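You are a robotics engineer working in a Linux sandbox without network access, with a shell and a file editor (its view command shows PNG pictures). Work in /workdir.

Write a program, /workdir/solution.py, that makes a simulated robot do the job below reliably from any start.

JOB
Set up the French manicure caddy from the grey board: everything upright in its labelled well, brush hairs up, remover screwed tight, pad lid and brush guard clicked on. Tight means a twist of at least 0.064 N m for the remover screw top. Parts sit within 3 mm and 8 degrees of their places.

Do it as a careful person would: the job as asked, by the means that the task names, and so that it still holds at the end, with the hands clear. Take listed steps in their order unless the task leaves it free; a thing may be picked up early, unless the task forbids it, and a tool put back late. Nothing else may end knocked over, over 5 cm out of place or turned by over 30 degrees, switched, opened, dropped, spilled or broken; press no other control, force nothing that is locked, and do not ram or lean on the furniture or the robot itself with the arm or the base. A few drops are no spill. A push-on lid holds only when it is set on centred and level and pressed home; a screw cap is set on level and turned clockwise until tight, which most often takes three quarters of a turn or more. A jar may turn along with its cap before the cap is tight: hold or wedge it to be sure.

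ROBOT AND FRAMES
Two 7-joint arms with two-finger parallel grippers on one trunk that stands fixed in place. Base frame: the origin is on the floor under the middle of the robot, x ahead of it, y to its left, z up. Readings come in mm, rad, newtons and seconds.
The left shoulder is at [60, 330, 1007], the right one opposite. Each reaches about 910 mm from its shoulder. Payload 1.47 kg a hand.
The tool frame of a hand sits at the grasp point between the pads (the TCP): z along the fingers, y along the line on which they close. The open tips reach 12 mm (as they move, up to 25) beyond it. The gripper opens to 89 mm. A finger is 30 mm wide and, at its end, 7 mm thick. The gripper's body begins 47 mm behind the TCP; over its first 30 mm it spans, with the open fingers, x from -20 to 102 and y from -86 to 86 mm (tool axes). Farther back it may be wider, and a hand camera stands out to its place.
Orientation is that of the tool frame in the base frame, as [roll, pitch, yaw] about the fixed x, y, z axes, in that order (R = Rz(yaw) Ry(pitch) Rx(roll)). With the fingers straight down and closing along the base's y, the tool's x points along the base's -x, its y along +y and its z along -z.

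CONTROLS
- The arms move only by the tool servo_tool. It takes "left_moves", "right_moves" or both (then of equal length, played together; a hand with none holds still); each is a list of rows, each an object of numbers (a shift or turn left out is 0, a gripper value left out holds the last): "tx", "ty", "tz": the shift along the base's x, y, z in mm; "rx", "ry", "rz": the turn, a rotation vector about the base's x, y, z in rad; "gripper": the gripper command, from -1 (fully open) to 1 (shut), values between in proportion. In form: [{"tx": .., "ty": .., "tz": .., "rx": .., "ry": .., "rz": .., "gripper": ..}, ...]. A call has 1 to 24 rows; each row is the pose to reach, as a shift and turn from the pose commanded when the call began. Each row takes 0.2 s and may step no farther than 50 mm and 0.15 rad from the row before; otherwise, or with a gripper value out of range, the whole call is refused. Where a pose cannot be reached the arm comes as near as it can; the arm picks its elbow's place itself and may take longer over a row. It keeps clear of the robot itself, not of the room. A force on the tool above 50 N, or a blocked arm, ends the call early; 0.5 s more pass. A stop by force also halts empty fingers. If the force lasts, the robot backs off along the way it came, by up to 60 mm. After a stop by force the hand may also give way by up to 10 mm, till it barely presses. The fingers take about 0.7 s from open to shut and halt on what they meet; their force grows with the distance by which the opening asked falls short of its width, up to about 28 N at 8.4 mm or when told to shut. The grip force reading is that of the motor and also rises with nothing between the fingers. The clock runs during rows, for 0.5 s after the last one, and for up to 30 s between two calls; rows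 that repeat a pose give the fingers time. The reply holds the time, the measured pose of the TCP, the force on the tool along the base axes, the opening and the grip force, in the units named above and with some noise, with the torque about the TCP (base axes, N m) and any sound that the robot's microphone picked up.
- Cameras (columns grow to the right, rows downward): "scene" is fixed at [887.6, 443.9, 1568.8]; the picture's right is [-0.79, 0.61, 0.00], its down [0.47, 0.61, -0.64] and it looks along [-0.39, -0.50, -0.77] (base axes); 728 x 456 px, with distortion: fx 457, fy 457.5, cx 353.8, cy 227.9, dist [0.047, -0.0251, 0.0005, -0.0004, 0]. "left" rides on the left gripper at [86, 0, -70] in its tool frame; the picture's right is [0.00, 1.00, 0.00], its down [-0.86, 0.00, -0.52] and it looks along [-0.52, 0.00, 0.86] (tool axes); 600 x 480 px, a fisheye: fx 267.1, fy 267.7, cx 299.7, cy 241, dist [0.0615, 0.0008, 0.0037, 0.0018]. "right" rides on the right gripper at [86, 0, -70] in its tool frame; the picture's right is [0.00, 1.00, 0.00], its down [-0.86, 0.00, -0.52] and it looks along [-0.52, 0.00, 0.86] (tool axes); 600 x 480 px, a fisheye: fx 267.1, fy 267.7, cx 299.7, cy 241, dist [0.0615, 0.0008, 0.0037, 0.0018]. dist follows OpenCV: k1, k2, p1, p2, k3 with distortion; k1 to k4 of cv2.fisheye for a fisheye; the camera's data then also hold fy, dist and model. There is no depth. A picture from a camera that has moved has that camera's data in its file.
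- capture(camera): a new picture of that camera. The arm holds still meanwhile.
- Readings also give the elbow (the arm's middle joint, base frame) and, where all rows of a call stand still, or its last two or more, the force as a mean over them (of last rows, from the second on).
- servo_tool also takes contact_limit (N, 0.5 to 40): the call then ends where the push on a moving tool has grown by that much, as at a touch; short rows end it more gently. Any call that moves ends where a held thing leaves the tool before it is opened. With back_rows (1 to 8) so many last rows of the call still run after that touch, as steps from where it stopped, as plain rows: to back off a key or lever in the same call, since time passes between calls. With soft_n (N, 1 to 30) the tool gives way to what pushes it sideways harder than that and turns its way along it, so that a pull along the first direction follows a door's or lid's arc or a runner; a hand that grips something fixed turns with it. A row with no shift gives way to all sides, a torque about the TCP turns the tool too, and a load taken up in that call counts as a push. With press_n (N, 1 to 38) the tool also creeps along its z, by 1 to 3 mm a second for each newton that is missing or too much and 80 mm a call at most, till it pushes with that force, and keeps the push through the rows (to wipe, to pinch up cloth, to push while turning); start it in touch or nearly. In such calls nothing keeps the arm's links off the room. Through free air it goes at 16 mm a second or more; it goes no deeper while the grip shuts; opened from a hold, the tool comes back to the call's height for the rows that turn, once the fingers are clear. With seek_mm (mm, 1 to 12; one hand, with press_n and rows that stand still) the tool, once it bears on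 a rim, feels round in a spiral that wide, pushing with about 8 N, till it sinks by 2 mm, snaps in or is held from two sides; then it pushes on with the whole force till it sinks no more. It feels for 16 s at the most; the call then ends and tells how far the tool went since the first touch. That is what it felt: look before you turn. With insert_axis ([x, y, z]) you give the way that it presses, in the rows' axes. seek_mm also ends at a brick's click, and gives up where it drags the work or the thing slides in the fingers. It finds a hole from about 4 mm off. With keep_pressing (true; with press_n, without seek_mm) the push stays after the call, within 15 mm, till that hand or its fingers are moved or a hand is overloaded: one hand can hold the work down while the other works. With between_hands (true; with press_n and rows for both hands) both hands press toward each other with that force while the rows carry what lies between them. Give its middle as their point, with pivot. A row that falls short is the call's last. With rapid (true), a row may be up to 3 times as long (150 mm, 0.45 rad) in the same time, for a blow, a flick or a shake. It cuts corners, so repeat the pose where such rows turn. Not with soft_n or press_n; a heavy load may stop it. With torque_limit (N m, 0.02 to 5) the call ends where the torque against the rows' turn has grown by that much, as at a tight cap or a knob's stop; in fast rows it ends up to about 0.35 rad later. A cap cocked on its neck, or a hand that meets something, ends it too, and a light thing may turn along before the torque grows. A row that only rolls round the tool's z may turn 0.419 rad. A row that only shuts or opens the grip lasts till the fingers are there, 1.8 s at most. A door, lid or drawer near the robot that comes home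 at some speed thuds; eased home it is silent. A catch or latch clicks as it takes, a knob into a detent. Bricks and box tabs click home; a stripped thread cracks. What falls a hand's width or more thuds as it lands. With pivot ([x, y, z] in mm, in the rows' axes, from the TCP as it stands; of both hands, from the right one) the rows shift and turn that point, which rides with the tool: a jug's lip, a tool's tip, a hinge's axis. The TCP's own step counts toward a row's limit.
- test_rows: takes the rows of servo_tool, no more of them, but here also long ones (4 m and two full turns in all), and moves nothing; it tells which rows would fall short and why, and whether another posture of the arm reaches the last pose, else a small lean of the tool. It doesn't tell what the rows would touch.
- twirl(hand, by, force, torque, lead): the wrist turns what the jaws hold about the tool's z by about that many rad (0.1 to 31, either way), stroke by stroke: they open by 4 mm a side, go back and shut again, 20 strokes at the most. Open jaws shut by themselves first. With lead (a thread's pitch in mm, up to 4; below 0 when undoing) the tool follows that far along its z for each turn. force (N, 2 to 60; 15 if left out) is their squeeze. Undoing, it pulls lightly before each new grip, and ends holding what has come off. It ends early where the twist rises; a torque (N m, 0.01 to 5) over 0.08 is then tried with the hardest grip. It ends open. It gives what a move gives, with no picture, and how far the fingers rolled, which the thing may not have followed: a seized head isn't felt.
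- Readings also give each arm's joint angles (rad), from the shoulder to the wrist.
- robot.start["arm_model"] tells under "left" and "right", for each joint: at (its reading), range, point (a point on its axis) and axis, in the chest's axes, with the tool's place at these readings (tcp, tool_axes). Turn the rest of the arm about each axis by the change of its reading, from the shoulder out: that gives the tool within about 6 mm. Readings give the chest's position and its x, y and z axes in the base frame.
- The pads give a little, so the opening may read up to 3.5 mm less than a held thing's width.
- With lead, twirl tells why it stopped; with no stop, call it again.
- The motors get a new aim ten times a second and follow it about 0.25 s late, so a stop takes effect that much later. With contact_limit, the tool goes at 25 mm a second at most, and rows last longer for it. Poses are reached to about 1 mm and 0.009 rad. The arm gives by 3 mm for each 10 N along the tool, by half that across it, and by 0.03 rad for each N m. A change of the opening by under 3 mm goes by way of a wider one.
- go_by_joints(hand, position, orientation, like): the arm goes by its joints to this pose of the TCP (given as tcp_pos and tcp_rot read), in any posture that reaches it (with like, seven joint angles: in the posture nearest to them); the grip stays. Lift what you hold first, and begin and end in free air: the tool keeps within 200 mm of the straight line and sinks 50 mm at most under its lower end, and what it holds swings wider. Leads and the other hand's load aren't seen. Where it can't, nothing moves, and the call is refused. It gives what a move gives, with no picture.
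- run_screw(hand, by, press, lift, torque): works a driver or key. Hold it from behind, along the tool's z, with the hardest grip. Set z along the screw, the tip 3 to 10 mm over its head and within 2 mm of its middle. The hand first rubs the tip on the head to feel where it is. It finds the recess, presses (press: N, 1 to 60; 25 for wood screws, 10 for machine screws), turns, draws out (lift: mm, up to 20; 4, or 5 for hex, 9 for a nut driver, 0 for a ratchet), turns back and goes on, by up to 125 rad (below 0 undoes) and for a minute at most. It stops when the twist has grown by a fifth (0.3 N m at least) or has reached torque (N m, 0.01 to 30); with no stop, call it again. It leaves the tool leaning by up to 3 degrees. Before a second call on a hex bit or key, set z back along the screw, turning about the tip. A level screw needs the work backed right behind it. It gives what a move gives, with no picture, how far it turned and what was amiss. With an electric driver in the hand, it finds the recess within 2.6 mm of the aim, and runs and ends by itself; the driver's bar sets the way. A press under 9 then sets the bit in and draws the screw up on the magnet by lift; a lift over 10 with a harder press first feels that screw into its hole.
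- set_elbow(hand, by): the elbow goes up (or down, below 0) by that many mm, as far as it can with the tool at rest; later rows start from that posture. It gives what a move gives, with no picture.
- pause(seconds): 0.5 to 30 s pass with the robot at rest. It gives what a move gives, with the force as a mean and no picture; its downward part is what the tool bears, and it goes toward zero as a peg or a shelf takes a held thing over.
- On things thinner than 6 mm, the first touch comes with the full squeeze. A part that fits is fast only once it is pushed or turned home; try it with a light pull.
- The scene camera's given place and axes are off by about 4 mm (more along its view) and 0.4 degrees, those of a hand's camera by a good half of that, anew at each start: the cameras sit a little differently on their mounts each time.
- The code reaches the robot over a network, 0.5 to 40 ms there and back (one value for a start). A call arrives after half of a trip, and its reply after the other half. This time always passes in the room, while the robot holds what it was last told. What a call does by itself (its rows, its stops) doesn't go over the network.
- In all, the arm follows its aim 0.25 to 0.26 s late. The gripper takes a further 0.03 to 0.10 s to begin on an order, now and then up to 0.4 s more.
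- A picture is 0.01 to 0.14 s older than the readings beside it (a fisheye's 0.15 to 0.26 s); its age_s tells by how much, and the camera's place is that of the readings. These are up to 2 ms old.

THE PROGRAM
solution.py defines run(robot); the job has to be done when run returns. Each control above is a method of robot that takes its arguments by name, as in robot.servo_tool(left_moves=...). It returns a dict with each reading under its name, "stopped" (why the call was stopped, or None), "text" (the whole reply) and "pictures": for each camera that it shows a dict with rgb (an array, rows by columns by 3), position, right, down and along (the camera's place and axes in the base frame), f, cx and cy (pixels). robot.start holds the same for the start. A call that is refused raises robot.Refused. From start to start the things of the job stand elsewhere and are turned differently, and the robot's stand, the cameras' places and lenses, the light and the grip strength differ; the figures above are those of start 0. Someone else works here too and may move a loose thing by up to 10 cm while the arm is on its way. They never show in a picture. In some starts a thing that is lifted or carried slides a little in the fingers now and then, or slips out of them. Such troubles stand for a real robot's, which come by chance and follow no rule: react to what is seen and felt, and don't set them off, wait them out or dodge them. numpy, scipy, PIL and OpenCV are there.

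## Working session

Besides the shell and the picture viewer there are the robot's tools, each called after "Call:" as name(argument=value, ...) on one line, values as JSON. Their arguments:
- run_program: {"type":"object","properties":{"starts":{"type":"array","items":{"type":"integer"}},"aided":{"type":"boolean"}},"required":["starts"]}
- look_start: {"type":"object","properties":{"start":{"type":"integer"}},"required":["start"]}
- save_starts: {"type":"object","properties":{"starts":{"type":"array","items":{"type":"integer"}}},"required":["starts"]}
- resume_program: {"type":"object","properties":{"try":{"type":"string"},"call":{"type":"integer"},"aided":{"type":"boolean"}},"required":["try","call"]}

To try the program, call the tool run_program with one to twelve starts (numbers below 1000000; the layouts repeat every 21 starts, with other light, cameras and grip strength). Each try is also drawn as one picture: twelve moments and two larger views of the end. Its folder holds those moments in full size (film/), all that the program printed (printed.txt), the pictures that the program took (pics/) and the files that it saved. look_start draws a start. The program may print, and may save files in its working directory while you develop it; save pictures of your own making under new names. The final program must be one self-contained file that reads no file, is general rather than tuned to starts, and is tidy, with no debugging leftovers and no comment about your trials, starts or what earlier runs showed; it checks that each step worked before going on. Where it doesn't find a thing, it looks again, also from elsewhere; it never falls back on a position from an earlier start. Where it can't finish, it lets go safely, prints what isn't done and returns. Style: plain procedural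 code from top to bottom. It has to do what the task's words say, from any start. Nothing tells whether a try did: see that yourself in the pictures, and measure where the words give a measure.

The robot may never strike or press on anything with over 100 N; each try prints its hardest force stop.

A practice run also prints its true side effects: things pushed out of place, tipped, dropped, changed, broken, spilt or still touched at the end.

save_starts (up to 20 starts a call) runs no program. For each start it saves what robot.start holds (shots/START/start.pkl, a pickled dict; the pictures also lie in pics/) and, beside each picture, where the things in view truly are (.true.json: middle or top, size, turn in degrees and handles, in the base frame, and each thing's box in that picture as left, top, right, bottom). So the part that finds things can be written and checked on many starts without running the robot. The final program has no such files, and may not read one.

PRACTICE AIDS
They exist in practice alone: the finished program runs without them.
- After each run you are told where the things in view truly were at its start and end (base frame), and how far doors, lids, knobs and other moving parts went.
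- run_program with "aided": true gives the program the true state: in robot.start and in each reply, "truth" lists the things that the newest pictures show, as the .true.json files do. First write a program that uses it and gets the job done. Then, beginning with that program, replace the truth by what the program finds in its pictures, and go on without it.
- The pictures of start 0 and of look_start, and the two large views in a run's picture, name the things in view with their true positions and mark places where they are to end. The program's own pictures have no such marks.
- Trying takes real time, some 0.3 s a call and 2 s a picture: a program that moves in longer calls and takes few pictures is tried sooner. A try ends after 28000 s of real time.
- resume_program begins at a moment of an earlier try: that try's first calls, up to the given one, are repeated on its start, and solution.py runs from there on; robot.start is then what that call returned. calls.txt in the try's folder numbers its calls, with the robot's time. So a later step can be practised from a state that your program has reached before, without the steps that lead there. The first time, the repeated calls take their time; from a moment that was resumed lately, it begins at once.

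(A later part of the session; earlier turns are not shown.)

```bash
cd /workdir; cat dev/lib0.py; cat dev/cam0.py; cat solution.py
```

```text
import numpy as np, pickle, time, cv2
from scipy.spatial.transform import Rotation as Rot
from types import SimpleNamespace as NS
S=NS(robot=None,r={},views=[],n=0)
SH={'left':np.array([60,330,1007.]),'right':np.array([60,-330,1007.])}
R0=np.diag([1.,-1,-1]); CAM=np.array([86,0,-70.])
KEYS=['tx','ty','tz','rx','ry','rz']
def rv(v): return Rot.from_rotvec(v).as_matrix()
def orient(yaw,lean=(0,0)):
    """lean: horizontal direction in which the fingers point, length = angle"""
    return rv([lean[1],-lean[0],0])@rv([0,0,yaw])@R0
def split(R):
    z=R[:,2]; h=np.hypot(z[0],z[1]); lean=z[:2]/max(h,1e-9)*np.arctan2(h,-z[2])
    M=rv([lean[1],-lean[0],0]).T@R
    return np.arctan2(M[1,0],M[0,0]),lean
def az(hand,p): return np.arctan2(p[1]-SH[hand][1],p[0]-SH[hand][0])
def wrap(a): return (a+np.pi)%(2*np.pi)-np.pi
def pose(hand): return np.array(S.r[hand+'_tcp_pos']),Rot.from_euler('xyz',S.r[hand+'_tcp_rot']).as_matrix()
def init(robot): S.robot=robot; S.r=dict(robot.start); S.t0=time.time()
def call(name,**k):
    r=getattr(S.robot,name)(**k); S.r.update(r); S.n+=1; return r
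def show(hand,tag=''):
    r=S.r
    extra=[l for l in r['text'].split('\n') if not l.startswith(('left_','right_','chest','time_s','left joints','right joints'))]
    print(f"#{S.n} t{r['time_s']:.1f} {tag} {hand} p{r[hand+'_tcp_pos']} F{r[hand+'_force']} M{r[hand+'_moment']} w{r[hand+'_grip_width']} g{r[hand+'_finger_force']}",r['stopped'] or '',' | '.join(extra))
def rows_to(hand,p,R,step=45,rstep=0.13):
    p0,Ra=pose(hand); y0,l0=split(Ra); y1,l1=split(R); p=np.array(p,float)
    g=az(hand,p0)+(1 if hand=='left' else -1)*S.r[hand+'_joint angles'][6]
    y0=g+wrap(y0-g); a=az(hand,p); y1=a+wrap(y1-a)
    n=int(max(np.ceil(np.linalg.norm(p-p0)/step),np.ceil((abs(y1-y0)+np.linalg.norm(l1-l0))/rstep),1))
    return [(p0+(p-p0)*t,orient(y0+(y1-y0)*t,l0+(l1-l0)*t)) for t in np.arange(1,n+1)/n]
def play(hand,path,grip=None,**k):
    base=pose(hand)
    for i in range(0,len(path),20):
        rows=[dict(zip(KEYS,map(float,np.r_[p-base[0],Rot.from_matrix(R@base[1].T).as_rotvec()]))) for p,R in path[i:i+20]]
        if grip is not None:
            for r in rows: r['gripper']=float(grip)
        r=call('servo_tool',**{hand+'_moves':rows},**k)
        base=path[min(i+19,len(path)-1)]
        if r['stopped']: break
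    return r
def move(hand,p,R=None,width=None,step=45,hold=0,**k):
    R=pose(hand)[1] if R is None else R
    path=rows_to(hand,p,R,step); path+=[path[-1]]*hold
    r=play(hand,path,None if width is None else 1-2*width/89,**k)
    q,Q=pose(hand)
    show(hand,'move err%s %.3f'%(np.round(q-p,1),Rot.from_matrix(Q@R.T).magnitude()))
    return r
def grip(hand,width):
    r=call('servo_tool',**{hand+'_moves':[{'gripper':float(np.clip(1-2*width/89,-1,1))}]}); show(hand,'grip'); return r
def snap(cam,tag=''):
    r=call('capture',camera=cam); v=dict(r['pictures'][cam]); v['cam']=cam; v['tag']=tag; v['truth']=r.get('truth')
    v['tcp']={h:pose(h) for h in SH}; v['width']={h:S.r[h+'_grip_width'] for h in SH}
    S.views.append(v); return v
def look(hand,c,yaw,tilt=0.545,tag=''):
    R=orient(yaw,tilt*np.array([np.cos(yaw),np.sin(yaw)]))
    move(hand,np.array(c)-R@CAM,R,hold=2); return snap(hand,tag)
def save(): pickle.dump(S.views,open('views.pkl','wb')); print('real',time.time()-S.t0)
def truth(name):
    for t in S.r['truth']:
        if t['name']==name: return t
    for t in S.robot.start['truth']:
        if t['name']==name: return t
def tip(w): return 55*np.sqrt(1-((35.46-(89-w)/2)/55)**2)-30
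WELL={'new base coat':(43,99),'new pink polish':(43,33),'new white polish':(43,-33),'new top coat':(43,-99),'new remover':(-26,100),'dip cup':(-26,33),'filbert brush':(-26,-25),'pad tub':(-24,-93)}
def fine(hand,p,R):
    move(hand,p,R,hold=1)
    for k in range(2):
        q,Q=pose(hand)
        if np.linalg.norm(q-p)<0.3 and Rot.from_matrix(Q@R.T).magnitude()<0.004: break
        move(hand,p,R,hold=1)
def start_truth(name): return [t for t in S.robot.start['truth'] if t['name']==name][0]
import numpy as np,cv2,pickle
def project(v,P):
    A=np.array([v['right'],v['down'],v['along']]); q=(P-v['position'])@A.T
    x,y,z=q[...,0],q[...,1],q[...,2]; k=v['dist']
    if v['model']=='fisheye':
        r=np.hypot(x,y)+1e-9; t=np.arctan2(r,z); t2=t*t
        s=t*(1+t2*(k[0]+t2*(k[1]+t2*(k[2]+t2*k[3]))))/r; a,b=x*s,y*s
    else:
        x,y=x/z,y/z; r2=x*x+y*y; s=1+r2*(k[0]+r2*(k[1]+r2*k[4]))
        a=x*s+2*k[2]*x*y+k[3]*(r2+2*x*x); b=y*s+k[2]*(r2+2*y*y)+2*k[3]*x*y
    return np.stack([v['cx']+v['f']*a,v['cy']+v['fy']*b],-1)
def warp(v,P):
    uv=project(v,P).astype(np.float32); return cv2.remap(v['rgb'],uv[...,0],uv[...,1],cv2.INTER_CUBIC)
import sys; sys.path.insert(0,'/workdir/dev')
from lib0 import *
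def run(robot):
    init(robot)
    h='left'
    def err(p,R):
        q,Q=pose(h); return '%s %s'%(np.round(q-p,1),np.round(1000*Rot.from_matrix(Q@R.T).as_rotvec()))
    t=S.r['time_s']
    p,R=np.array([400,400,1020.]),orient(0)
    r=play(h,rows_to(h,p,R,110,0.35),rapid=True); print('rapid',r['time_s']-t,err(p,R),r['stopped']); print(r['text'])
    for k in range(3): call('pause',seconds=0.5); print('  pause',err(p,R))
    cmd=[p,R]
    def go(p,R,step=45,rs=0.13,hold=0,**k):
        path=rows_to(h,p,R,step,rs); path+=[path[-1]]*hold; t=S.r['time_s']
        rows=[dict(zip(KEYS,map(float,np.r_[a-cmd[0],Rot.from_matrix(b@cmd[1].T).as_rotvec()]))) for a,b in path]
        r=call('servo_tool',left_moves=rows,**k); cmd[:]=[p,R]; print('go',p,len(rows),k,'dt %.2f'%(r['time_s']-t),err(p,R),r['stopped'])
    for tgt,kw in [([600,0,980],dict(step=110,rs=.35,rapid=True)),([450,300,980],{}),([600,0,980],{}),([600,0,940],{}),([600,0,930],dict(step=3)),([601,0,930],{}),([602,0,930],{}),([601,0,930],{}),([600,0,930],{}),([600,1,930],{}),([600,2,930],{}),([600,1,930],{}),([600,1,900],dict(step=5,contact_limit=3)),([600,1,930],{}),([600,1,900],dict(step=30,contact_limit=3))]:
        p=np.array(tgt,float); go(p,R,**kw)
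        for k in range(2): call('pause',seconds=0.5); print('      pause',err(p,R))
    p=np.array([500,100,1000.]);R=orient(1.5,(0.5,0)); go(p,R,110,.4,rapid=True); call('pause',seconds=0.5); print('      pause',err(p,R))
    R=orient(-2.2,(0,0)); go(p,R,110,.4,rapid=True); call('pause',seconds=0.5); print('      pause',err(p,R))
    R=orient(1.5,(0,0)); go(p,R,110,.4); call('pause',seconds=0.5); print('      pause',err(p,R))
    t=time.time()
    print(call('test_rows',left_moves=[{'tx':100},{'tx':100,'rz':2.}])['text'],time.time()-t)
    print(call('test_rows',left_moves=[{'tx':100},{'tx':100,'rz':-2.}]))
    print(call('test_rows',left_moves=[{'ty':-200},{'ty':-300}])['text'])
    print(call('test_rows',left_moves=[{'tx':-250},{'tx':-450}])['text'])
    save()
```

```bash
cd /workdir; cut -c1-170 runs/010_start2/printed.txt | sed -n '1p;21,90p'; ls -la --time-style=full-iso runs/010_start1 runs/010_start2; cat dev/ba0.py; cat tt.py; cat mont.py; cat dev/showv.py
```

```text
rapid 2.4 [-0.4 -0.3  0. ] [-4.  4.  4.] None
chest axes: [[1.0, 0.0, 0.0], [0.0, 1.0, 0.0001], [0.0, -0.0001, 1.0]]
  pause [-0.4 -0.1  0.1] [-2.  3. -4.]
  pause [-0.4 -0.1  0.2] [-2.  3. -4.]
  pause [-0.4 -0.1  0.1] [-2.  3. -4.]
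go [600.   0. 980.] 5 {'rapid': True} dt 1.70 [-1.4 -1.3 -0.4] [ 2.  7. -3.] None
      pause [-0.8 -0.3 -0.1] [-0.  2. -1.]
      pause [-0.7 -0.3 -0.2] [-0.  2. -1.]
go [450. 300. 980.] 8 {} dt 2.10 [-0.2 -1.  -0.5] [-2.  0. -3.] None
      pause [ 0.5 -0.5  0.3] [-0.  2. -1.]
      pause [ 0.5 -0.5  0.3] [-0.  2. -1.]
go [600.   0. 980.] 8 {} dt 2.10 [ 1.7 -0.1  1.6] [ 2.  2. -1.] None
      pause [1.1 0.1 1.3] [-0.  2. -1.]
      pause [1.2 0.1 1.3] [-0.  2. -1.]
go [600.   0. 940.] 1 {} dt 1.50 [2.2 0.2 1. ] [-0.  2. -1.] None
      pause [2.2 0.2 1.2] [-0.  2. -1.]
      pause [2.2 0.2 1.1] [-0.  2. -1.]
go [600.   0. 930.] 4 {} dt 2.10 [ 0.6 -0.1  0.2] [-0.  2. -1.] None
      pause [ 0.6 -0.1  0. ] [-0.  2. -1.]
      pause [ 0.6 -0.1  0. ] [-0.  2. -1.]
go [601.   0. 930.] 1 {} dt 0.80 [ 0.3 -0.7  0.1] [-0.  2. -1.] None
      pause [ 0.2 -0.6 -0.1] [-0.  2. -1.]
      pause [ 0.3 -0.6 -0.1] [-0.  2. -1.]
go [602.   0. 930.] 1 {} dt 0.80 [ 0.8 -0.1  0.1] [-0.  2. -1.] None
      pause [ 0.7 -0.2 -0.1] [-0.  2. -1.]
      pause [ 0.7 -0.2 -0.1] [-0.  2. -1.]
go [601.   0. 930.] 1 {} dt 0.70 [ 0.2 -0.6  0. ] [-0.  2. -1.] None
      pause [ 0.4 -0.5  0.1] [-0.  2. -1.]
      pause [ 0.3 -0.5  0.1] [-0.  2. -1.]
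go [600.   0. 930.] 1 {} dt 0.70 [-0.7 -0.5 -0.4] [-0.  2. -1.] None
      pause [-0.7 -0.6 -0.2] [-0.  2. -1.]
      pause [-0.7 -0.6 -0.2] [-0.  2. -1.]
go [600.   1. 930.] 1 {} dt 0.70 [ 0.  -0.5 -0.2] [-0.  2. -1.] None
      pause [-0.1 -0.6 -0.2] [-0.  2. -1.]
      pause [-0.1 -0.6 -0.2] [-0.  2. -1.]
go [600.   2. 930.] 1 {} dt 0.80 [-0.3 -0.5 -0.1] [-0.  2. -1.] None
      pause [-0.4 -0.5 -0.3] [-0.  2. -1.]
      pause [-0.4 -0.6 -0.2] [-0.  2. -1.]
go [600.   1. 930.] 1 {} dt 0.70 [ 0.2  0.2 -0.5] [ 2.  2. -1.] None
      pause [ 0.2  0.2 -0.5] [-0.  2. -1.]
      pause [ 0.2  0.2 -0.6] [-0.  2. -1.]
go [600.   1. 900.] 6 {'contact_limit': 3} dt 1.70 [-0.3 -0.4 -0.2] [ 2.  2. -1.] None
      pause [-0.3 -0.5  0.3] [-0.  2. -1.]
      pause [-0.3 -0.5  0.2] [-0.  2. -1.]
go [600.   1. 930.] 1 {} dt 0.90 [-0.1 -0.8 -0.3] [-0.  0. -1.] None
      pause [-0.2 -0.6 -0.8] [-0.  2. -1.]
      pause [-0.2 -0.6 -0.7] [-0.  2. -1.]
go [600.   1. 900.] 1 {'contact_limit': 3} dt 1.70 [-0.7 -0.4 -0.3] [-0.  2. -1.] None
      pause [-0.7 -0.4 -0.3] [-0.  2. -1.]
      pause [-0.7 -0.4 -0.3] [-0.  2. -1.]
go [ 500.  100. 1000.] 6 {'rapid': True} dt 1.90 [-1.8  0.1 -0.6] [-1. -6. -1.] None
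      pause [-1.6 -0.4 -0.6] [ 1. -4. -3.]
go [ 500.  100. 1000.] 11 {'rapid': True} dt 2.70 [-0.6 -0.5 -0.6] [-3.  2. -4.] None
      pause [-0.5 -0.4 -0.5] [-3. -0.  1.]
go [ 500.  100. 1000.] 10 {} dt 2.50 [-0.4 -0.3 -0.3] [0. 0. 3.] None
      pause [-0.4 -0.2 -0.2] [-0. -0. -2.]
left hand would fall short: row 2 (row 2: joint 7 at its end (1 is at the shoulder); short by 2.0 mm and 0.192 rad; another posture of the arm reaches the last pose) 0.75
{'stopped': None, 'text': 'every row is in reach', 'every row is in reach': '', 'truth': [{'name': 'new white polish', 'centre': [512.0, 313.0, 800.0], 'size': [29.0, 29.
left hand would fall short: row 2 (row 2: the arm would meet the other arm; short by 50.0 mm and 0.0 rad; no clear posture reaches the last pose from here; it does with t
every row is in reach
real 57.45761466026306
runs/010_start1:
total 1728
drwxr-xr-x  4 agent agent    4096 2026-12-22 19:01:41.192598292 +0000 .
drwxr-xr-x 11 agent agent    4096 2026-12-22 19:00:32.220601389 +0000 ..
-rw-r--r--  1 agent agent    1039 1970-01-01 00:00:00.000000000 +0000 calls.txt
drwxr-xr-x  2 agent agent    4096 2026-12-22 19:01:41.180598292 +0000 film
-rw-r--r--  1 agent agent 1732031 1970-01-01 00:00:00.000000000 +0000 film.png
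drwxr-xr-x  2 agent agent    4096 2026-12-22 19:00:32.146225306 +0000 pics
-rw-r--r--  1 agent agent    6617 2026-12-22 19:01:30.396675257 +0000 printed.txt
-rw-r--r--  1 agent agent    2067 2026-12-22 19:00:31.446262891 +0000 solution.py
-rw-r--r--  1 agent agent       5 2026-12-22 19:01:30.396675257 +0000 views.pkl

runs/010_start2:
total 1672
drwxr-xr-x  4 agent agent    4096 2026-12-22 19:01:40.460598324 +0000 .
drwxr-xr-x 11 agent agent    4096 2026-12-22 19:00:32.220601389 +0000 ..
-rw-r--r--  1 agent agent    1039 1970-01-01 00:00:00.000000000 +0000 calls.txt
drwxr-xr-x  2 agent agent    4096 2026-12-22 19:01:40.448598325 +0000 film
-rw-r--r--  1 agent agent 1673861 1970-01-01 00:00:00.000000000 +0000 film.png
drwxr-xr-x  2 agent agent    4096 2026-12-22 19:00:32.864888196 +0000 pics
-rw-r--r--  1 agent agent    6539 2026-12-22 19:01:30.735354713 +0000 printed.txt
-rw-r--r--  1 agent agent    2067 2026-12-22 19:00:32.228294328 +0000 solution.py
-rw-r--r--  1 agent agent       5 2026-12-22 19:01:30.735354713 +0000 views.pkl
import sys; sys.path.insert(0,'/workdir/dev')
from cam0 import *
from scipy.spatial.transform import Rotation as Rot
from scipy.optimize import least_squares
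from scipy.ndimage import gaussian_filter1d
V=pickle.load(open('/workdir/runs/005_start0/views.pkl','rb'))
W=np.array([[43,99],[43,33],[43,-33],[43,-99],[-26,101],[-26,33],[-26,-24],[-24,-93.]]); RR=np.array([19,19,19,19,25,18,7.5,32])
C=np.array([647,-100,796.])
def ring(v,c,R):
    for it in range(3):
        a=np.linspace(0,2*np.pi,60,endpoint=False); s=np.arange(-2.5,3.01,0.1) if it else np.arange(-1.5,4.01,0.1)
        U=np.stack([np.cos(a),np.sin(a),0*a],-1)
        P=c+U[:,None]*(R+s)[None,:,None]
        im=warp(dict(v,rgb=v['rgb'].astype(np.float32)),P)
        bg=np.median(im[:,-3:].reshape(-1,3),0)
        d=np.linalg.norm(im-bg,axis=-1); g=-gaussian_filter1d(d,2,axis=1,order=1,mode='nearest')
        i=g.argmax(1); ok=(d[:,-1]<25)&(i>0)&(i<len(s)-1)
        if ok.sum()<45 or bg[0]<100: return None
        r=R+s[i]
        A=np.c_[U[:,:2],np.ones(60)]
        f=least_squares(lambda x:(A@x-r)[ok],[0,0,R],loss='soft_l1',f_scale=0.15)
        c=c+[f.x[0],f.x[1],0]; R=f.x[2]
    return c,R,np.std(f.fun)
obs=[]
for i,v in enumerate(V):
    if v['cam']=='scene' or v['tag']=='grip': continue
    for j in range(8):
        c=C+[*W[j],0]; d=c-v['position']
        if np.arccos(-d[2]/np.linalg.norm(d))>0.85: continue
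        o=ring(v,c,RR[j])
        if o and o[2]<0.35: obs.append((i,j,project(v,o[0]),o[1]))
print(len(obs),[round(np.median([o[3] for o in obs if o[1]==j]),2) for j in range(8)])
def corr(v,x,mode):
    A=np.array([v['right'],v['down'],v['along']]).T; p=v['position']
    if mode==1:
        t,R=v['tcp'][v['cam']]; A=R@np.array([[0,1,0],[-.8562,0,-.5166],[-.5166,0,.8562]]).T; p=t+R@[86,0,-70]
    p=p+A@x[:3]; A=A@Rot.from_rotvec(x[3:6]/1000).as_matrix()
    w=dict(v,position=p,right=A[:,0],down=A[:,1],along=A[:,2])
    if len(x)>6: w['f']=v['f']+x[6]; w['fy']=v['fy']+x[6]; w['cx']=v['cx']+x[7]; w['cy']=v['cy']+x[8]
    return w
for mode in (0,1):
  for n in (6,9):
    def res(x):
        w=x[:16].reshape(8,2); z=x[16]; cs={'left':x[17:17+n],'right':x[17+n:]}
        VV={i:corr(V[i],cs[V[i]['cam']],mode) for i in set(o[0] for o in obs)}
        return np.concatenate([project(VV[i],C+[*w[j],z])-uv for i,j,uv,_ in obs])
    f=least_squares(res,np.r_[W.ravel(),np.zeros(1+2*n)],loss='soft_l1',f_scale=0.3)
    np.set_printoptions(suppress=True,precision=2,linewidth=150)
    print(mode,n,'rms',np.std(f.fun),'z',f.x[16]); print(f.x[:16]); print(f.x[17:].reshape(2,n))
    if mode==0 and n==6: np.save('/workdir/dev/cal0.npy',f.x[17:].reshape(2,n))
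import json,pickle,sys
def truth(s):
    T={}
    for c in ['scene','left','right']:
        d=json.load(open(f'shots/{s}/pics/000_{c}.true.json'))
        for t in d['things']: T[t['name']]=t
    return T
if __name__=='__main__':
  names=['caddy block','new white polish','new pink polish','new top coat','new base coat','new remover','remover screw top','pad tub','pad tub lid','dip cup','brush guard']
  other=set()
  for s in range(int(sys.argv[1]),int(sys.argv[2])):
    T=truth(s)
    b=T.get('filbert brush')
    c=T['caddy block']['centre'] if 'caddy block' in T else None
    print('---',s,c,b and b['centre'])
    o=[]
    for n in names[1:]:
        t=T.get(n)
        if t is None: o.append(n+' ?'); continue
        p=t.get('centre',t.get('top'))
        o.append(f"{n.replace('new ','')[:13]} {int(p[0])},{int(p[1])},{int(p[2])}"+(f" T{t['tilt']} y{t['yaw']}" if t.get('tilt',0)>1 else ''))
    print('    '+'; '.join(o))
    for n in T:
        if n not in names+['filbert brush','grey work board']:
            if n not in other: print('      other',T[n])
            other.add(n)
import sys,cv2,numpy as np
out=sys.argv[1]; cols=int(sys.argv[2]); sc=float(sys.argv[3])
ims=[]
for f in sys.argv[4:]:
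    i=cv2.imread(f); i=cv2.resize(i,None,fx=sc,fy=sc,interpolation=cv2.INTER_CUBIC if sc>1 else cv2.INTER_AREA)
    cv2.putText(i,f.split('/')[-1][:-4],(4,14),0,0.5,(0,255,255),1); ims.append(i)
H=max(i.shape[0] for i in ims);W=max(i.shape[1] for i in ims)
ims=[np.pad(i,((0,H-i.shape[0]),(0,W-i.shape[1]),(0,0))) for i in ims]
while len(ims)%cols: ims.append(ims[0]*0)
cv2.imwrite(out,np.vstack([np.hstack(ims[k:k+cols]) for k in range(0,len(ims),cols)]))
import sys,pickle,cv2,numpy as np
V=pickle.load(open(sys.argv[1]+'/views.pkl','rb')); pat=sys.argv[2].split(','); cols=int(sys.argv[3]); sc=float(sys.argv[4])
ims=[]
for i,v in enumerate(V):
    if any(p in v['tag'] or p==str(i) for p in pat):
        im=v['rgb'][...,::-1].copy()
        if len(sys.argv)>5: im=im[40:400,100:500]
        im=cv2.resize(im,None,fx=sc,fy=sc,interpolation=cv2.INTER_CUBIC if sc>1 else cv2.INTER_AREA); cv2.putText(im,f"{i} {v['cam'][0]} {v['tag']}",(2,14),0,0.5,(0,255,255)); ims.append(im)
H=max(i.shape[0] for i in ims);W=max(i.shape[1] for i in ims)
ims=[np.pad(i,((0,H-i.shape[0]),(0,W-i.shape[1]),(0,0))) for i in ims]
while len(ims)%cols: ims.append(ims[0]*0)
cv2.imwrite('/workdir/pics/a.png',np.vstack([np.hstack(ims[k:k+cols]) for k in range(0,len(ims),cols)]))
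```

```bash
cd /workdir; python3 tt.py 0 21 | cut -c1-330; python3 - <<'E'
import json
t=json.load(open('shots/0/pics/000_scene.true.json'))
print(json.dumps(t)[:5000])
E
```

```text
--- 0 [647.0, -100.0, 781.0] [519.0, 95.0, 781.0]
    white polish 690,203,800; pink polish 596,78,800; top coat 606,250,794; base coat 686,280,794; remover 641,-278,815; remover screw 548,-226,775; pad tub 660,-432,790 T10 y-23.0; pad tub lid 498,-35,778; dip cup 543,275,773; brush guard 551,89,789
--- 1 [547.0, 100.0, 781.0] [420.0, 295.0, 781.0]
    white polish 463,343,800; pink polish 526,462,794; top coat 381,162,800; base coat 521,282,800; remover 505,-121,815; remover screw 382,91,775; pad tub 388,-94,792; pad tub lid 548,-298,772; dip cup 467,416,779; brush guard 493,-65,789
--- 2 [547.0, 50.0, 781.0] [419.0, 245.0, 781.0]
    white polish 512,313,800; pink polish 546,435,794; top coat 517,432,774 T90 y4.0; base coat 404,111,800; remover 541,-132,815; remover screw 514,-303,769; pad tub 427,-301,786; pad tub lid 407,41,779; dip cup 594,232,779; brush guard 584,318,789
--- 3 [547.0, -50.0, 781.0] [420.0, 145.0, 781.0]
    white polish 451,339,794; pink polish 540,136,800; top coat 401,-6,800; base coat 365,-149,794; remover 395,-296,815; remover screw 421,-171,775; pad tub 551,-249,792; pad tub lid 582,-337,778; dip cup 387,-76,779; brush guard 388,95,789
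      other {'name': 'practice nail with the black peg', 'centre': [695.0, 131.0, 784.0], 'size': [25.0, 25.0, 40.0], 'yaw': -85.0, 'tilt': 0, 'foot_top_z': [764.0, 804.0], 'box': [494, 287, 514, 311]}
      other {'name': 'practice nail with the gold peg', 'centre': [695.0, 87.0, 784.0], 'size': [25.0, 25.0, 40.0], 'yaw': -85.0, 'tilt': 0, 'foot_top_z': [764.0, 804.0], 'box': [479, 288, 498, 312]}
      other {'name': 'practice nail with the white peg', 'centre': [695.0, 175.0, 784.0], 'size': [25.0, 25.0, 40.0], 'yaw': -90.0, 'tilt': 0, 'foot_top_z': [764.0, 804.0], 'box': [509, 285, 529, 309]}
--- 4 [697.0, 100.0, 781.0] [569.0, 295.0, 781.0]
    white polish 640,297,800; pink polish 546,127,800; top coat 712,337,800; base coat 661,450,794; remover 668,-108,815; remover screw 720,-208,775; pad tub 593,-169,792; pad tub lid 651,-287,772; dip cup 519,277,776 T17 y-142.0; brush guard 649,-197,789
--- 5 None [570.0, 245.0, 781.0]
    white polish 655,428,774 T90 y178.0; pink polish 614,270,800; top coat 733,303,800; base coat 536,254,800; remover 589,-190,815; remover screw 523,122,773 T20 y-171.0; pad tub 554,-314,786; pad tub lid 573,-105,778; dip cup 522,14,777 T23 y-26.0; brush guard 607,188,789
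--- 6 [597.0, 0.0, 781.0] [470.0, 195.0, 781.0]
    white polish 571,401,794; pink polish 546,375,774 T90 y3.0; top coat 600,217,800; base coat 547,223,800; remover 440,-122,815; remover screw 626,-180,775; pad tub 629,-277,792; pad tub lid 613,-395,772; dip cup 423,144,777 T27 y-11.0; brush guard 502,168,789
      other {'name': 'clean-up brush', 'centre': [742.0, -94.0, 764.0], 'size': [166.0, 8.0, 7.0], 'yaw': 58.0, 'tilt': 2, 'foot_top_z': [758.0, 770.0], 'box': [314, 307, 382, 343]}
--- 7 [647.0, 100.0, 781.0] [519.0, 295.0, 781.0]
    white polish 648,306,800; pink polish 565,467,774 T90 y38.0; top coat 592,505,794; base coat 503,146,800; remover 673,-121,815; remover screw 501,-22,775; pad tub 631,-205,792; pad tub lid 513,-163,778; dip cup 466,258,773; brush guard 690,-192,789
--- 8 [497.0, 100.0, 781.0] [370.0, 295.0, 781.0]
    white polish 331,295,800; pink polish 547,379,800; top coat 389,417,800; base coat 532,467,794; remover 542,-301,781 T90 y2.0; remover screw 318,229,772 T15 y96.0; pad tub 410,-241,789 T8 y-4.0; pad tub lid 366,-156,778; dip cup 382,-85,779; brush guard 423,285,789
      other {'name': 'practice nail with the blue peg', 'centre': [645.0, 369.0, 784.0], 'size': [25.0, 25.0, 40.0], 'yaw': -93.0, 'tilt': 0, 'foot_top_z': [764.0, 804.0], 'box': [485, 274, 503, 294]}
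      other {'name': 'practice nail with the green peg', 'centre': [645.0, 413.0, 784.0], 'size': [25.0, 25.0, 40.0], 'yaw': -97.0, 'tilt': 0, 'foot_top_z': [764.0, 804.0], 'box': [499, 273, 517, 293]}
--- 9 [547.0, 50.0, 781.0] [419.0, 245.0, 781.0]
    white polish 590,424,774 T90 y139.0; pink polish 554,446,794; top coat 441,119,800; base coat 576,323,800; remover 411,-63,815; remover screw 462,-132,775; pad tub 556,-144,792; pad tub lid 416,-253,778; dip cup 367,212,776 T16 y92.0; brush guard 510,231,789
--- 10 [497.0, 100.0, 781.0] [369.0, 295.0, 781.0]
    white polish 379,451,794; pink polish 515,493,794; top coat 434,346,800; base coat 535,316,800; remover 487,-93,815; remover screw 342,22,775; pad tub 339,-61,792; pad tub lid 468,-290,772; dip cup 332,71,779; brush guard 400,178,789
      other {'name': 'cotton pad', 'centre': [688.0, 62.0, 761.0], 'corners': [[715.0, 54.0, 761.0], [695.0, 90.0, 761.0], [659.0, 69.0, 761.0], [680.0, 34.0, 761.0]], 'top_z': 761.0, 'own_corners': [[667.0, 82.0, 761.0], [667.0, 41.0, 761.0], [708.0, 41.0, 761.0], [708.0, 82.0, 761.0]], 'lies_open': 1.0, 'box': [321, 283, 356, 
      other {'name': 'clean-up brush bristles', 'centre': [689.0, 80.0, 766.0], 'moves': 'turns', 'axis': [-0.85, 0.53, 0.0], 'pivot': [686.0, 76.0, 766.0], 'now': 0.0, 'shut_open': [-65.0, 65.0]}
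--- 11 [647.0, -100.0, 781.0] [519.0, 95.0, 781.0]
    white polish 515,-23,800; pink polish 580,144,800; top coat 558,213,800; base coat 654,269,794; remover 642,-344,815; remover screw 510,-127,775; pad tub 650,-428,791 T12 y124.0; pad tub lid 503,-389,778; dip cup 605,-284,779; brush guard 457,-136,783
--- 12 [647.0, 0.0, 781.0] [519.0, 195.0, 781.0]
    white polish 662,250,800; pink polish 581,242,800; top coat 674,317,800; base coat 587,365,794; remover 611,-387,809; remover screw 627,187,775; pad tub 571,-305,792; pad tub lid 520,67,778; dip cup 473,-14,777 T24 y-150.0; brush guard 459,118,783
--- 13 [597.0, 50.0, 781.0] [470.0, 245.0, 781.0]
    white polish 631,431,775 T90 y-1.0; pink polish 517,444,794; top coat 548,273,800; base coat 443,-16,800; remover 439,-164,815; remover screw 439,104,775; pad tub 586,-249,792; pad tub lid 457,-235,778; dip cup 424,271,777 T26 y-89.0; brush guard 577,-106,789
      other {'name': 'emery board', 'centre': [702.0, -380.0, 766.0], 'size': [174.0, 19.0, 4.0], 'yaw': -89.0, 'tilt': 0, 'foot_top_z': [764.0, 768.0], 'box': [197, 317, 253, 328]}
--- 14 None [519.0, 145.0, 781.0]
    white polish 696,225,800; pink polish 640,318,794; top coat 540,309,794; base coat 566,210,800; remover 514,-347,815; remover screw 490,-28,775; pad tub 634,-258,792; pad tub lid 540,-240,778; dip cup 472,-191,776 T21 y-33.0; brush guard 542,-13,789
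--- 15 [597.0, 50.0, 781.0] [470.0, 245.0, 781.0]
    white polish 629,409,794; pink polish 632,293,800; top coat 572,251,800; base coat 569,411,794; remover 608,-226,815; remover screw 493,-50,775; pad tub 599,-354,786; pad tub lid 466,-132,778; dip cup 452,140,779; brush guard 542,-134,789
      other {'name': 'buffer block', 'centre': [758.0, -335.0, 776.0], 'size': [92.0, 25.0, 25.0], 'yaw': -88.0, 'tilt': 0, 'foot_top_z': [764.0, 789.0], 'box': [216, 326, 268, 348]}
--- 16 [547.0, 50.0, 781.0] [420.0, 245.0, 781.0]
    white polish 449,433,794; pink polish 467,303,800; top coat 480,232,800; base coat 545,434,774 T90 y173.0; remover 459,-157,815; remover screw 398,-70,775; pad tub 558,-329,786; pad tub lid 412,-334,772; dip cup 366,221,773; brush guard 359,-133,783
--- 17 None [520.0, 245.0, 781.0]
    white polish 671,270,800; pink polish 524,93,800; top coat 532,-66,800; base coat 533,434,794; remover 687,-215,815; remover screw 498,38,775; pad tub 602,-316,786; pad tub lid 540,-140,778; dip cup 466,-98,773; brush guard 529,-337,783
      other {'name': 'tool tray', 'centre': [810.0, -380.0, 767.0], 'size': [210.0, 160.0, 14.0], 'yaw': -90.0, 'tilt': 0, 'foot_top_z': [760.0, 774.0], 'box': [187, 255, 323, 332]}
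      other {'name': 'dotting tool', 'centre': [837.0, -393.0, 767.0], 'size': [130.0, 7.0, 7.0], 'yaw': -91.0, 'tilt': 0, 'foot_top_z': [764.0, 771.0], 'box': [216, 305, 289, 311]}
--- 18 [547.0, -100.0, 781.0] [419.0, 95.0, 781.0]
    white polish 571,86,800; pink polish 365,63,794; top coat 462,279,774 T90 y-1.0; base coat 509,127,800; remover 439,-381,815; remover screw 388,-95,775; pad tub 422,-495,786; pad tub lid 418,-304,778; dip cup 519,278,773; brush guard 414,-206,789
--- 19 [497.0, 0.0, 781.0] [370.0, 195.0, 781.0]
    white polish 384,312,800; pink polish 456,368,794; top coat 458,287,800; base coat 516,257,800; remover 520,-179,815; remover screw 351,-248,775; pad tub 517,-341,789 T8 y-176.0; pad tub lid 361,-134,778; dip cup 320,200,776 T19 y-171.0; brush guard 308,102,783
--- 20 [597.0, 100.0, 781.0] [469.0, 295.0, 781.0]
    white polish 418,475,775 T90 y-8.0; pink polish 606,319,800; top coat 642,414,800; base coat 522,306,800; remover 633,-169,815; remover screw 591,-272,769; pad tub 469,-228,791 T12 y-138.0; pad tub lid 524,-87,778; dip cup 470,77,779; brush guard 461,-117,789
{"time_s": 0.0, "things": [{"name": "new white polish", "centre": [690.0, 203.0, 800.0], "size": [29.0, 29.0, 69.0], "yaw": -123.0, "tilt": 0, "foot_top_z": [766.0, 835.0], "box": [349, 363, 366, 391]}, {"name": "new top coat", "centre": [606.0, 250.0, 794.0], "size": [29.0, 29.0, 69.0], "yaw": -9.0, "tilt": 0, "foot_top_z": [760.0, 829.0], "box": [402, 357, 420, 385]}, {"name": "new base coat", "centre": [686.0, 280.0, 794.0], "size": [29.0, 29.0, 69.0], "yaw": -71.0, "tilt": 0, "foot_top_z": [760.0, 829.0], "box": [379, 400, 398, 429]}, {"name": "new pink polish", "centre": [596.0, 78.0, 800.0], "size": [29.0, 29.0, 69.0], "yaw": -43.0, "tilt": 0, "foot_top_z": [766.0, 835.0],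 "box": [348, 284, 363, 312]}, {"name": "new remover", "centre": [641.0, -278.0, 815.0], "size": [42.0, 42.0, 98.0], "yaw": 103.0, "tilt": 0, "foot_top_z": [766.0, 864.0], "box": [231, 178, 255, 217]}, {"name": "dip cup", "centre": [543.0, 275.0, 773.0], "size": [32.0, 30.0, 25.0], "yaw": 31.0, "tilt": 0, "foot_top_z": [760.0, 785.0], "box": [438, 352, 457, 374]}, {"name": "pad tub", "centre": [660.0, -432.0, 790.0], "size": [56.0, 56.0, 52.0], "yaw": -23.0, "tilt": 10, "foot_top_z": [758.0, 822.0], "box": [191, 157, 220, 187]}, {"name": "filbert brush", "centre": [519.0, 95.0, 781.0], "size": [10.0, 10.0, 153.0], "yaw": 2.0, "tilt": 90, "foot_top_z": [775.0, 788.0], "box": [367, 263, 418, 315]}, {"name": "remover screw top", "centre": [548.0, -226.0, 775.0], "size": [26.0, 26.0, 18.0], "yaw": -17.0, "tilt": 0, "foot_top_z": [766.0, 784.0], "box": [286, 197, 297, 210]}, {"name": "pad tub lid", "centre": [498.0, -35.0, 778.0], "size": [58.0, 58.0, 24.0], "yaw": -176.0, "tilt": 0, "foot_top_z": [766.0, 790.0], "box": [346, 233, 372, 257]}, {"name": "brush guard", "centre": [551.0, 89.0, 789.0], "size": [12.0, 12.0, 46.0], "yaw": 72.0, "tilt": 0, "foot_top_z": [766.0, 812.0], "box": [373, 283, 380, 300]}, {"name": "grey work board", "centre": [600.0, -100.0, 771.0], "size": [640.0, 240.0, 22.0], "yaw": -90.0, "tilt": 0, "foot_top_z": [760.0, 782.0], "box": [189, 153, 446, 401]}, {"name": "caddy block", "centre": [647.0, -100.0, 781.0], "size": [270.0, 136.0, 30.0], "yaw": -90.0, "tilt": 0, "foot_top_z": [766.0, 796.0], "box": [224, 202, 349, 323]}]}
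```

View /workdir/start0/pics/000_scene.png

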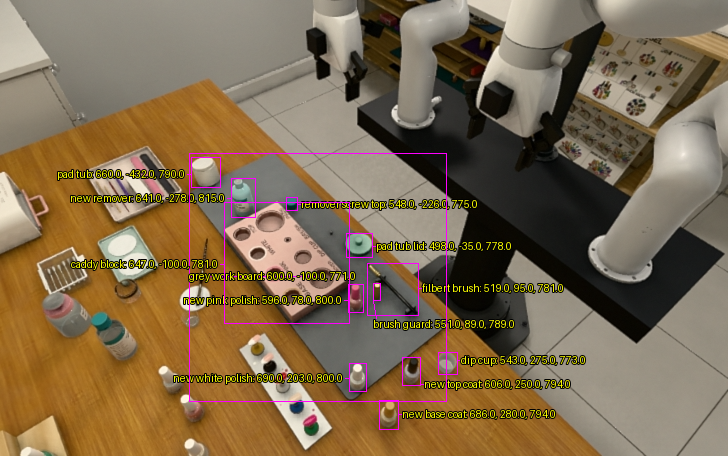

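```bash
cd /workdir; python3 - <<'E'
import pickle
for r in ['005_start0','006_start3','007_start3','008_start3','009_start3']:
    V=pickle.load(open(f'runs/{r}/views.pkl','rb'))
    print(r,[(i,v['cam'][0],v['tag']) for i,v in enumerate(V)])
E
python3 dev/showv.py runs/005_start0 '0,1,2,3,4,5' 3 1
```

```text
005_start0 [(0, 's', ''), (1, 'r', 'cal'), (2, 'r', 'cal'), (3, 'r', 'cal'), (4, 'r', 'cal'), (5, 'r', 'cal'), (6, 'r', 'cal'), (7, 'r', 'obj'), (8, 'r', 'obj'), (9, 'r', 'obj'), (10, 'r', 'obj'), (11, 'l', 'cal'), (12, 'l', 'cal'), (13, 'l', 'cal'), (14, 'l', 'cal'), (15, 'l', 'cal'), (16, 'l', 'cal'), (17, 'l', 'obj'), (18, 'l', 'obj'), (19, 'l', 'grip'), (20, 'l', 'grip'), (21, 'l', 'grip'), (22, 'l', 'grip'), (23, 'l', 'grip'), (24, 'l', 'grip')]
006_start3 [(0, 'l', 'pre new pink polish'), (1, 'r', 'side new pink polish'), (2, 'l', 'held new pink polish'), (3, 'l', 'over new pink polish'), (4, 'l', 'pre new white polish'), (5, 'r', 'side new white polish'), (6, 'l', 'held new white polish'), (7, 'l', 'over new white polish'), (8, 'l', 'pre new top coat'), (9, 'r', 'side new top coat'), (10, 'l', 'held new top coat'), (11, 'l', 'over new top coat'), (12, 'r', 'pre new base coat'), (13, 'l', 'side new base coat'), (14, 'r', 'held new base coat'), (15, 'r', 'over new base coat'), (16, 'l', 'pre dip cup'), (17, 'r', 'side dip cup'), (18, 'l', 'held dip cup'), (19, 'l', 'over dip cup'), (20, 'r', 'pre new remover'), (21, 'l', 'side new remover'), (22, 'r', 'held new remover'), (23, 'r', 'over new remover'), (24, 'r', 'pre pad tub'), (25, 'l', 'side pad tub'), (26, 'r', 'held pad tub'), (27, 'r', 'over pad tub'), (28, 'r', 'pre pad tub lid'), (29, 'l', 'side pad tub lid'), (30, 'l', 'side pad tub lid'), (31, 'r', 'held pad tub lid'), (32, 'r', 'pre remover screw top'),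 (33, 'l', 'side remover screw top'), (34, 'l', 'side remover screw top'), (35, 'r', 'held remover screw top'), (36, 'l', 'pre brush guard'), (37, 'r', 'side brush guard'), (38, 'r', 'side brush guard'), (39, 'l', 'held brush guard'), (40, 'l', 'end')]
007_start3 [(0, 'r', 'cap over'), (1, 'r', 'cap on'), (2, 'r', 'cap turned'), (3, 'r', 'lid over'), (4, 'r', 'lid on'), (5, 'r', 'lid done'), (6, 'l', 'brush'), (7, 'l', 'brush side'), (8, 'l', 'brush held'), (9, 'l', 'brush over'), (10, 'r', 'brush watch'), (11, 'r', 'brush in'), (12, 'r', 'brush free'), (13, 'l', 'brush free')]
008_start3 [(0, 'r', 'cap over'), (1, 'r', 'cap on'), (2, 'r', 'cap mid'), (3, 'r', 'cap turned'), (4, 'r', 'cap done'), (5, 'l', 'guard over'), (6, 'r', 'guard watch'), (7, 'r', 'guard touch'), (8, 'r', 'guard pressed'), (9, 'l', 'guard pressed'), (10, 'r', 'guard free'), (11, 'l', 'guard free')]
009_start3 [(0, 'r', 'cap'), (1, 'r', 'cap'), (2, 'r', 'cap'), (3, 'r', 'cap'), (4, 'r', 'cap'), (5, 'r', 'cap'), (6, 'r', 'cap'), (7, 'r', 'cap'), (8, 'r', 'cap'), (9, 'r', 'cap'), (10, 'l', 'guard over'), (11, 'r', 'guard watch'), (12, 'r', 'guard touch'), (13, 'r', 'guard pressed'), (14, 'l', 'guard pressed'), (15, 'r', 'guard free'), (16, 'l', 'guard free')]
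```

View /workdir/pics/a.png

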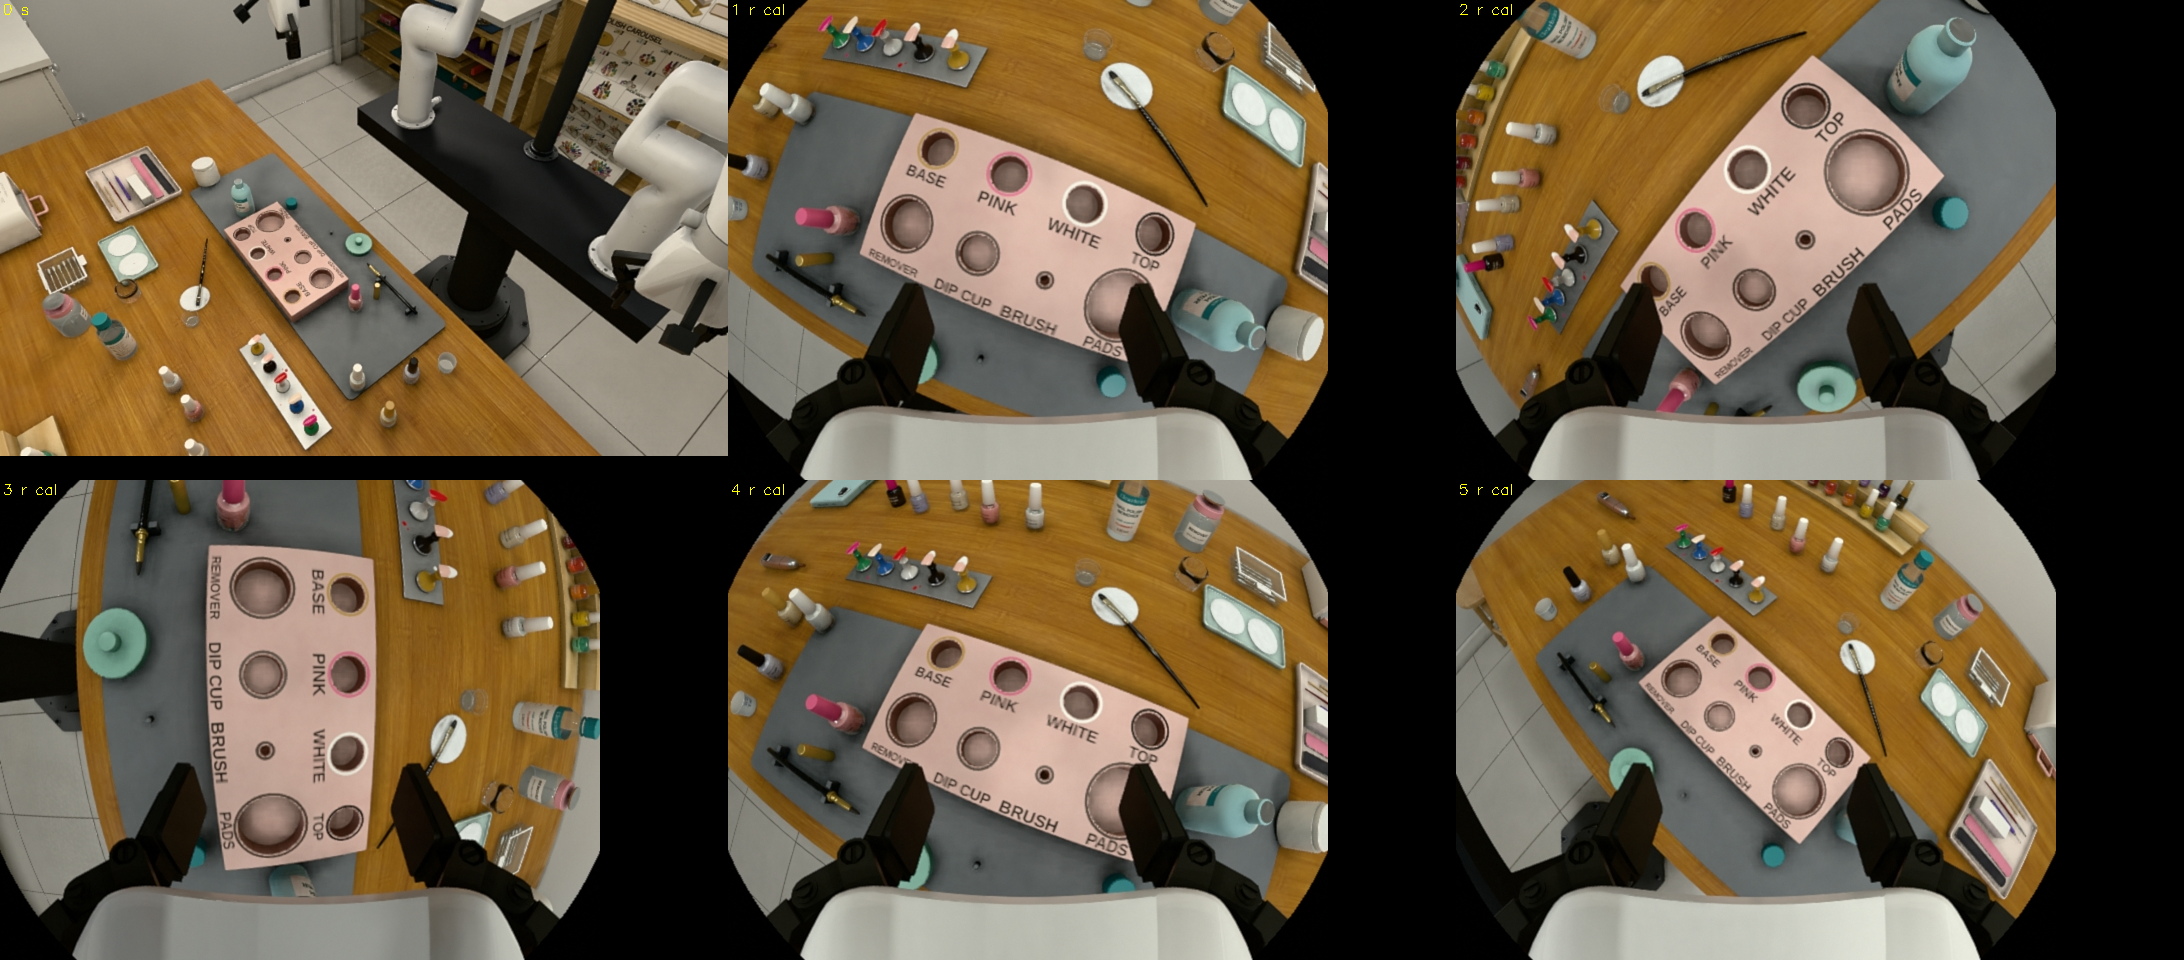

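```bash
cd /workdir; python3 dev/showv.py runs/006_start3 '0,3,4,7,8,11,12,15,16,19,20,23' 4 0.85; cp pics/a.png pics/b.png; python3 dev/showv.py runs/006_start3 '24,27,28,31,32,35,36,39,1,17,21,40' 4 0.85
```

```text
(no output)
```

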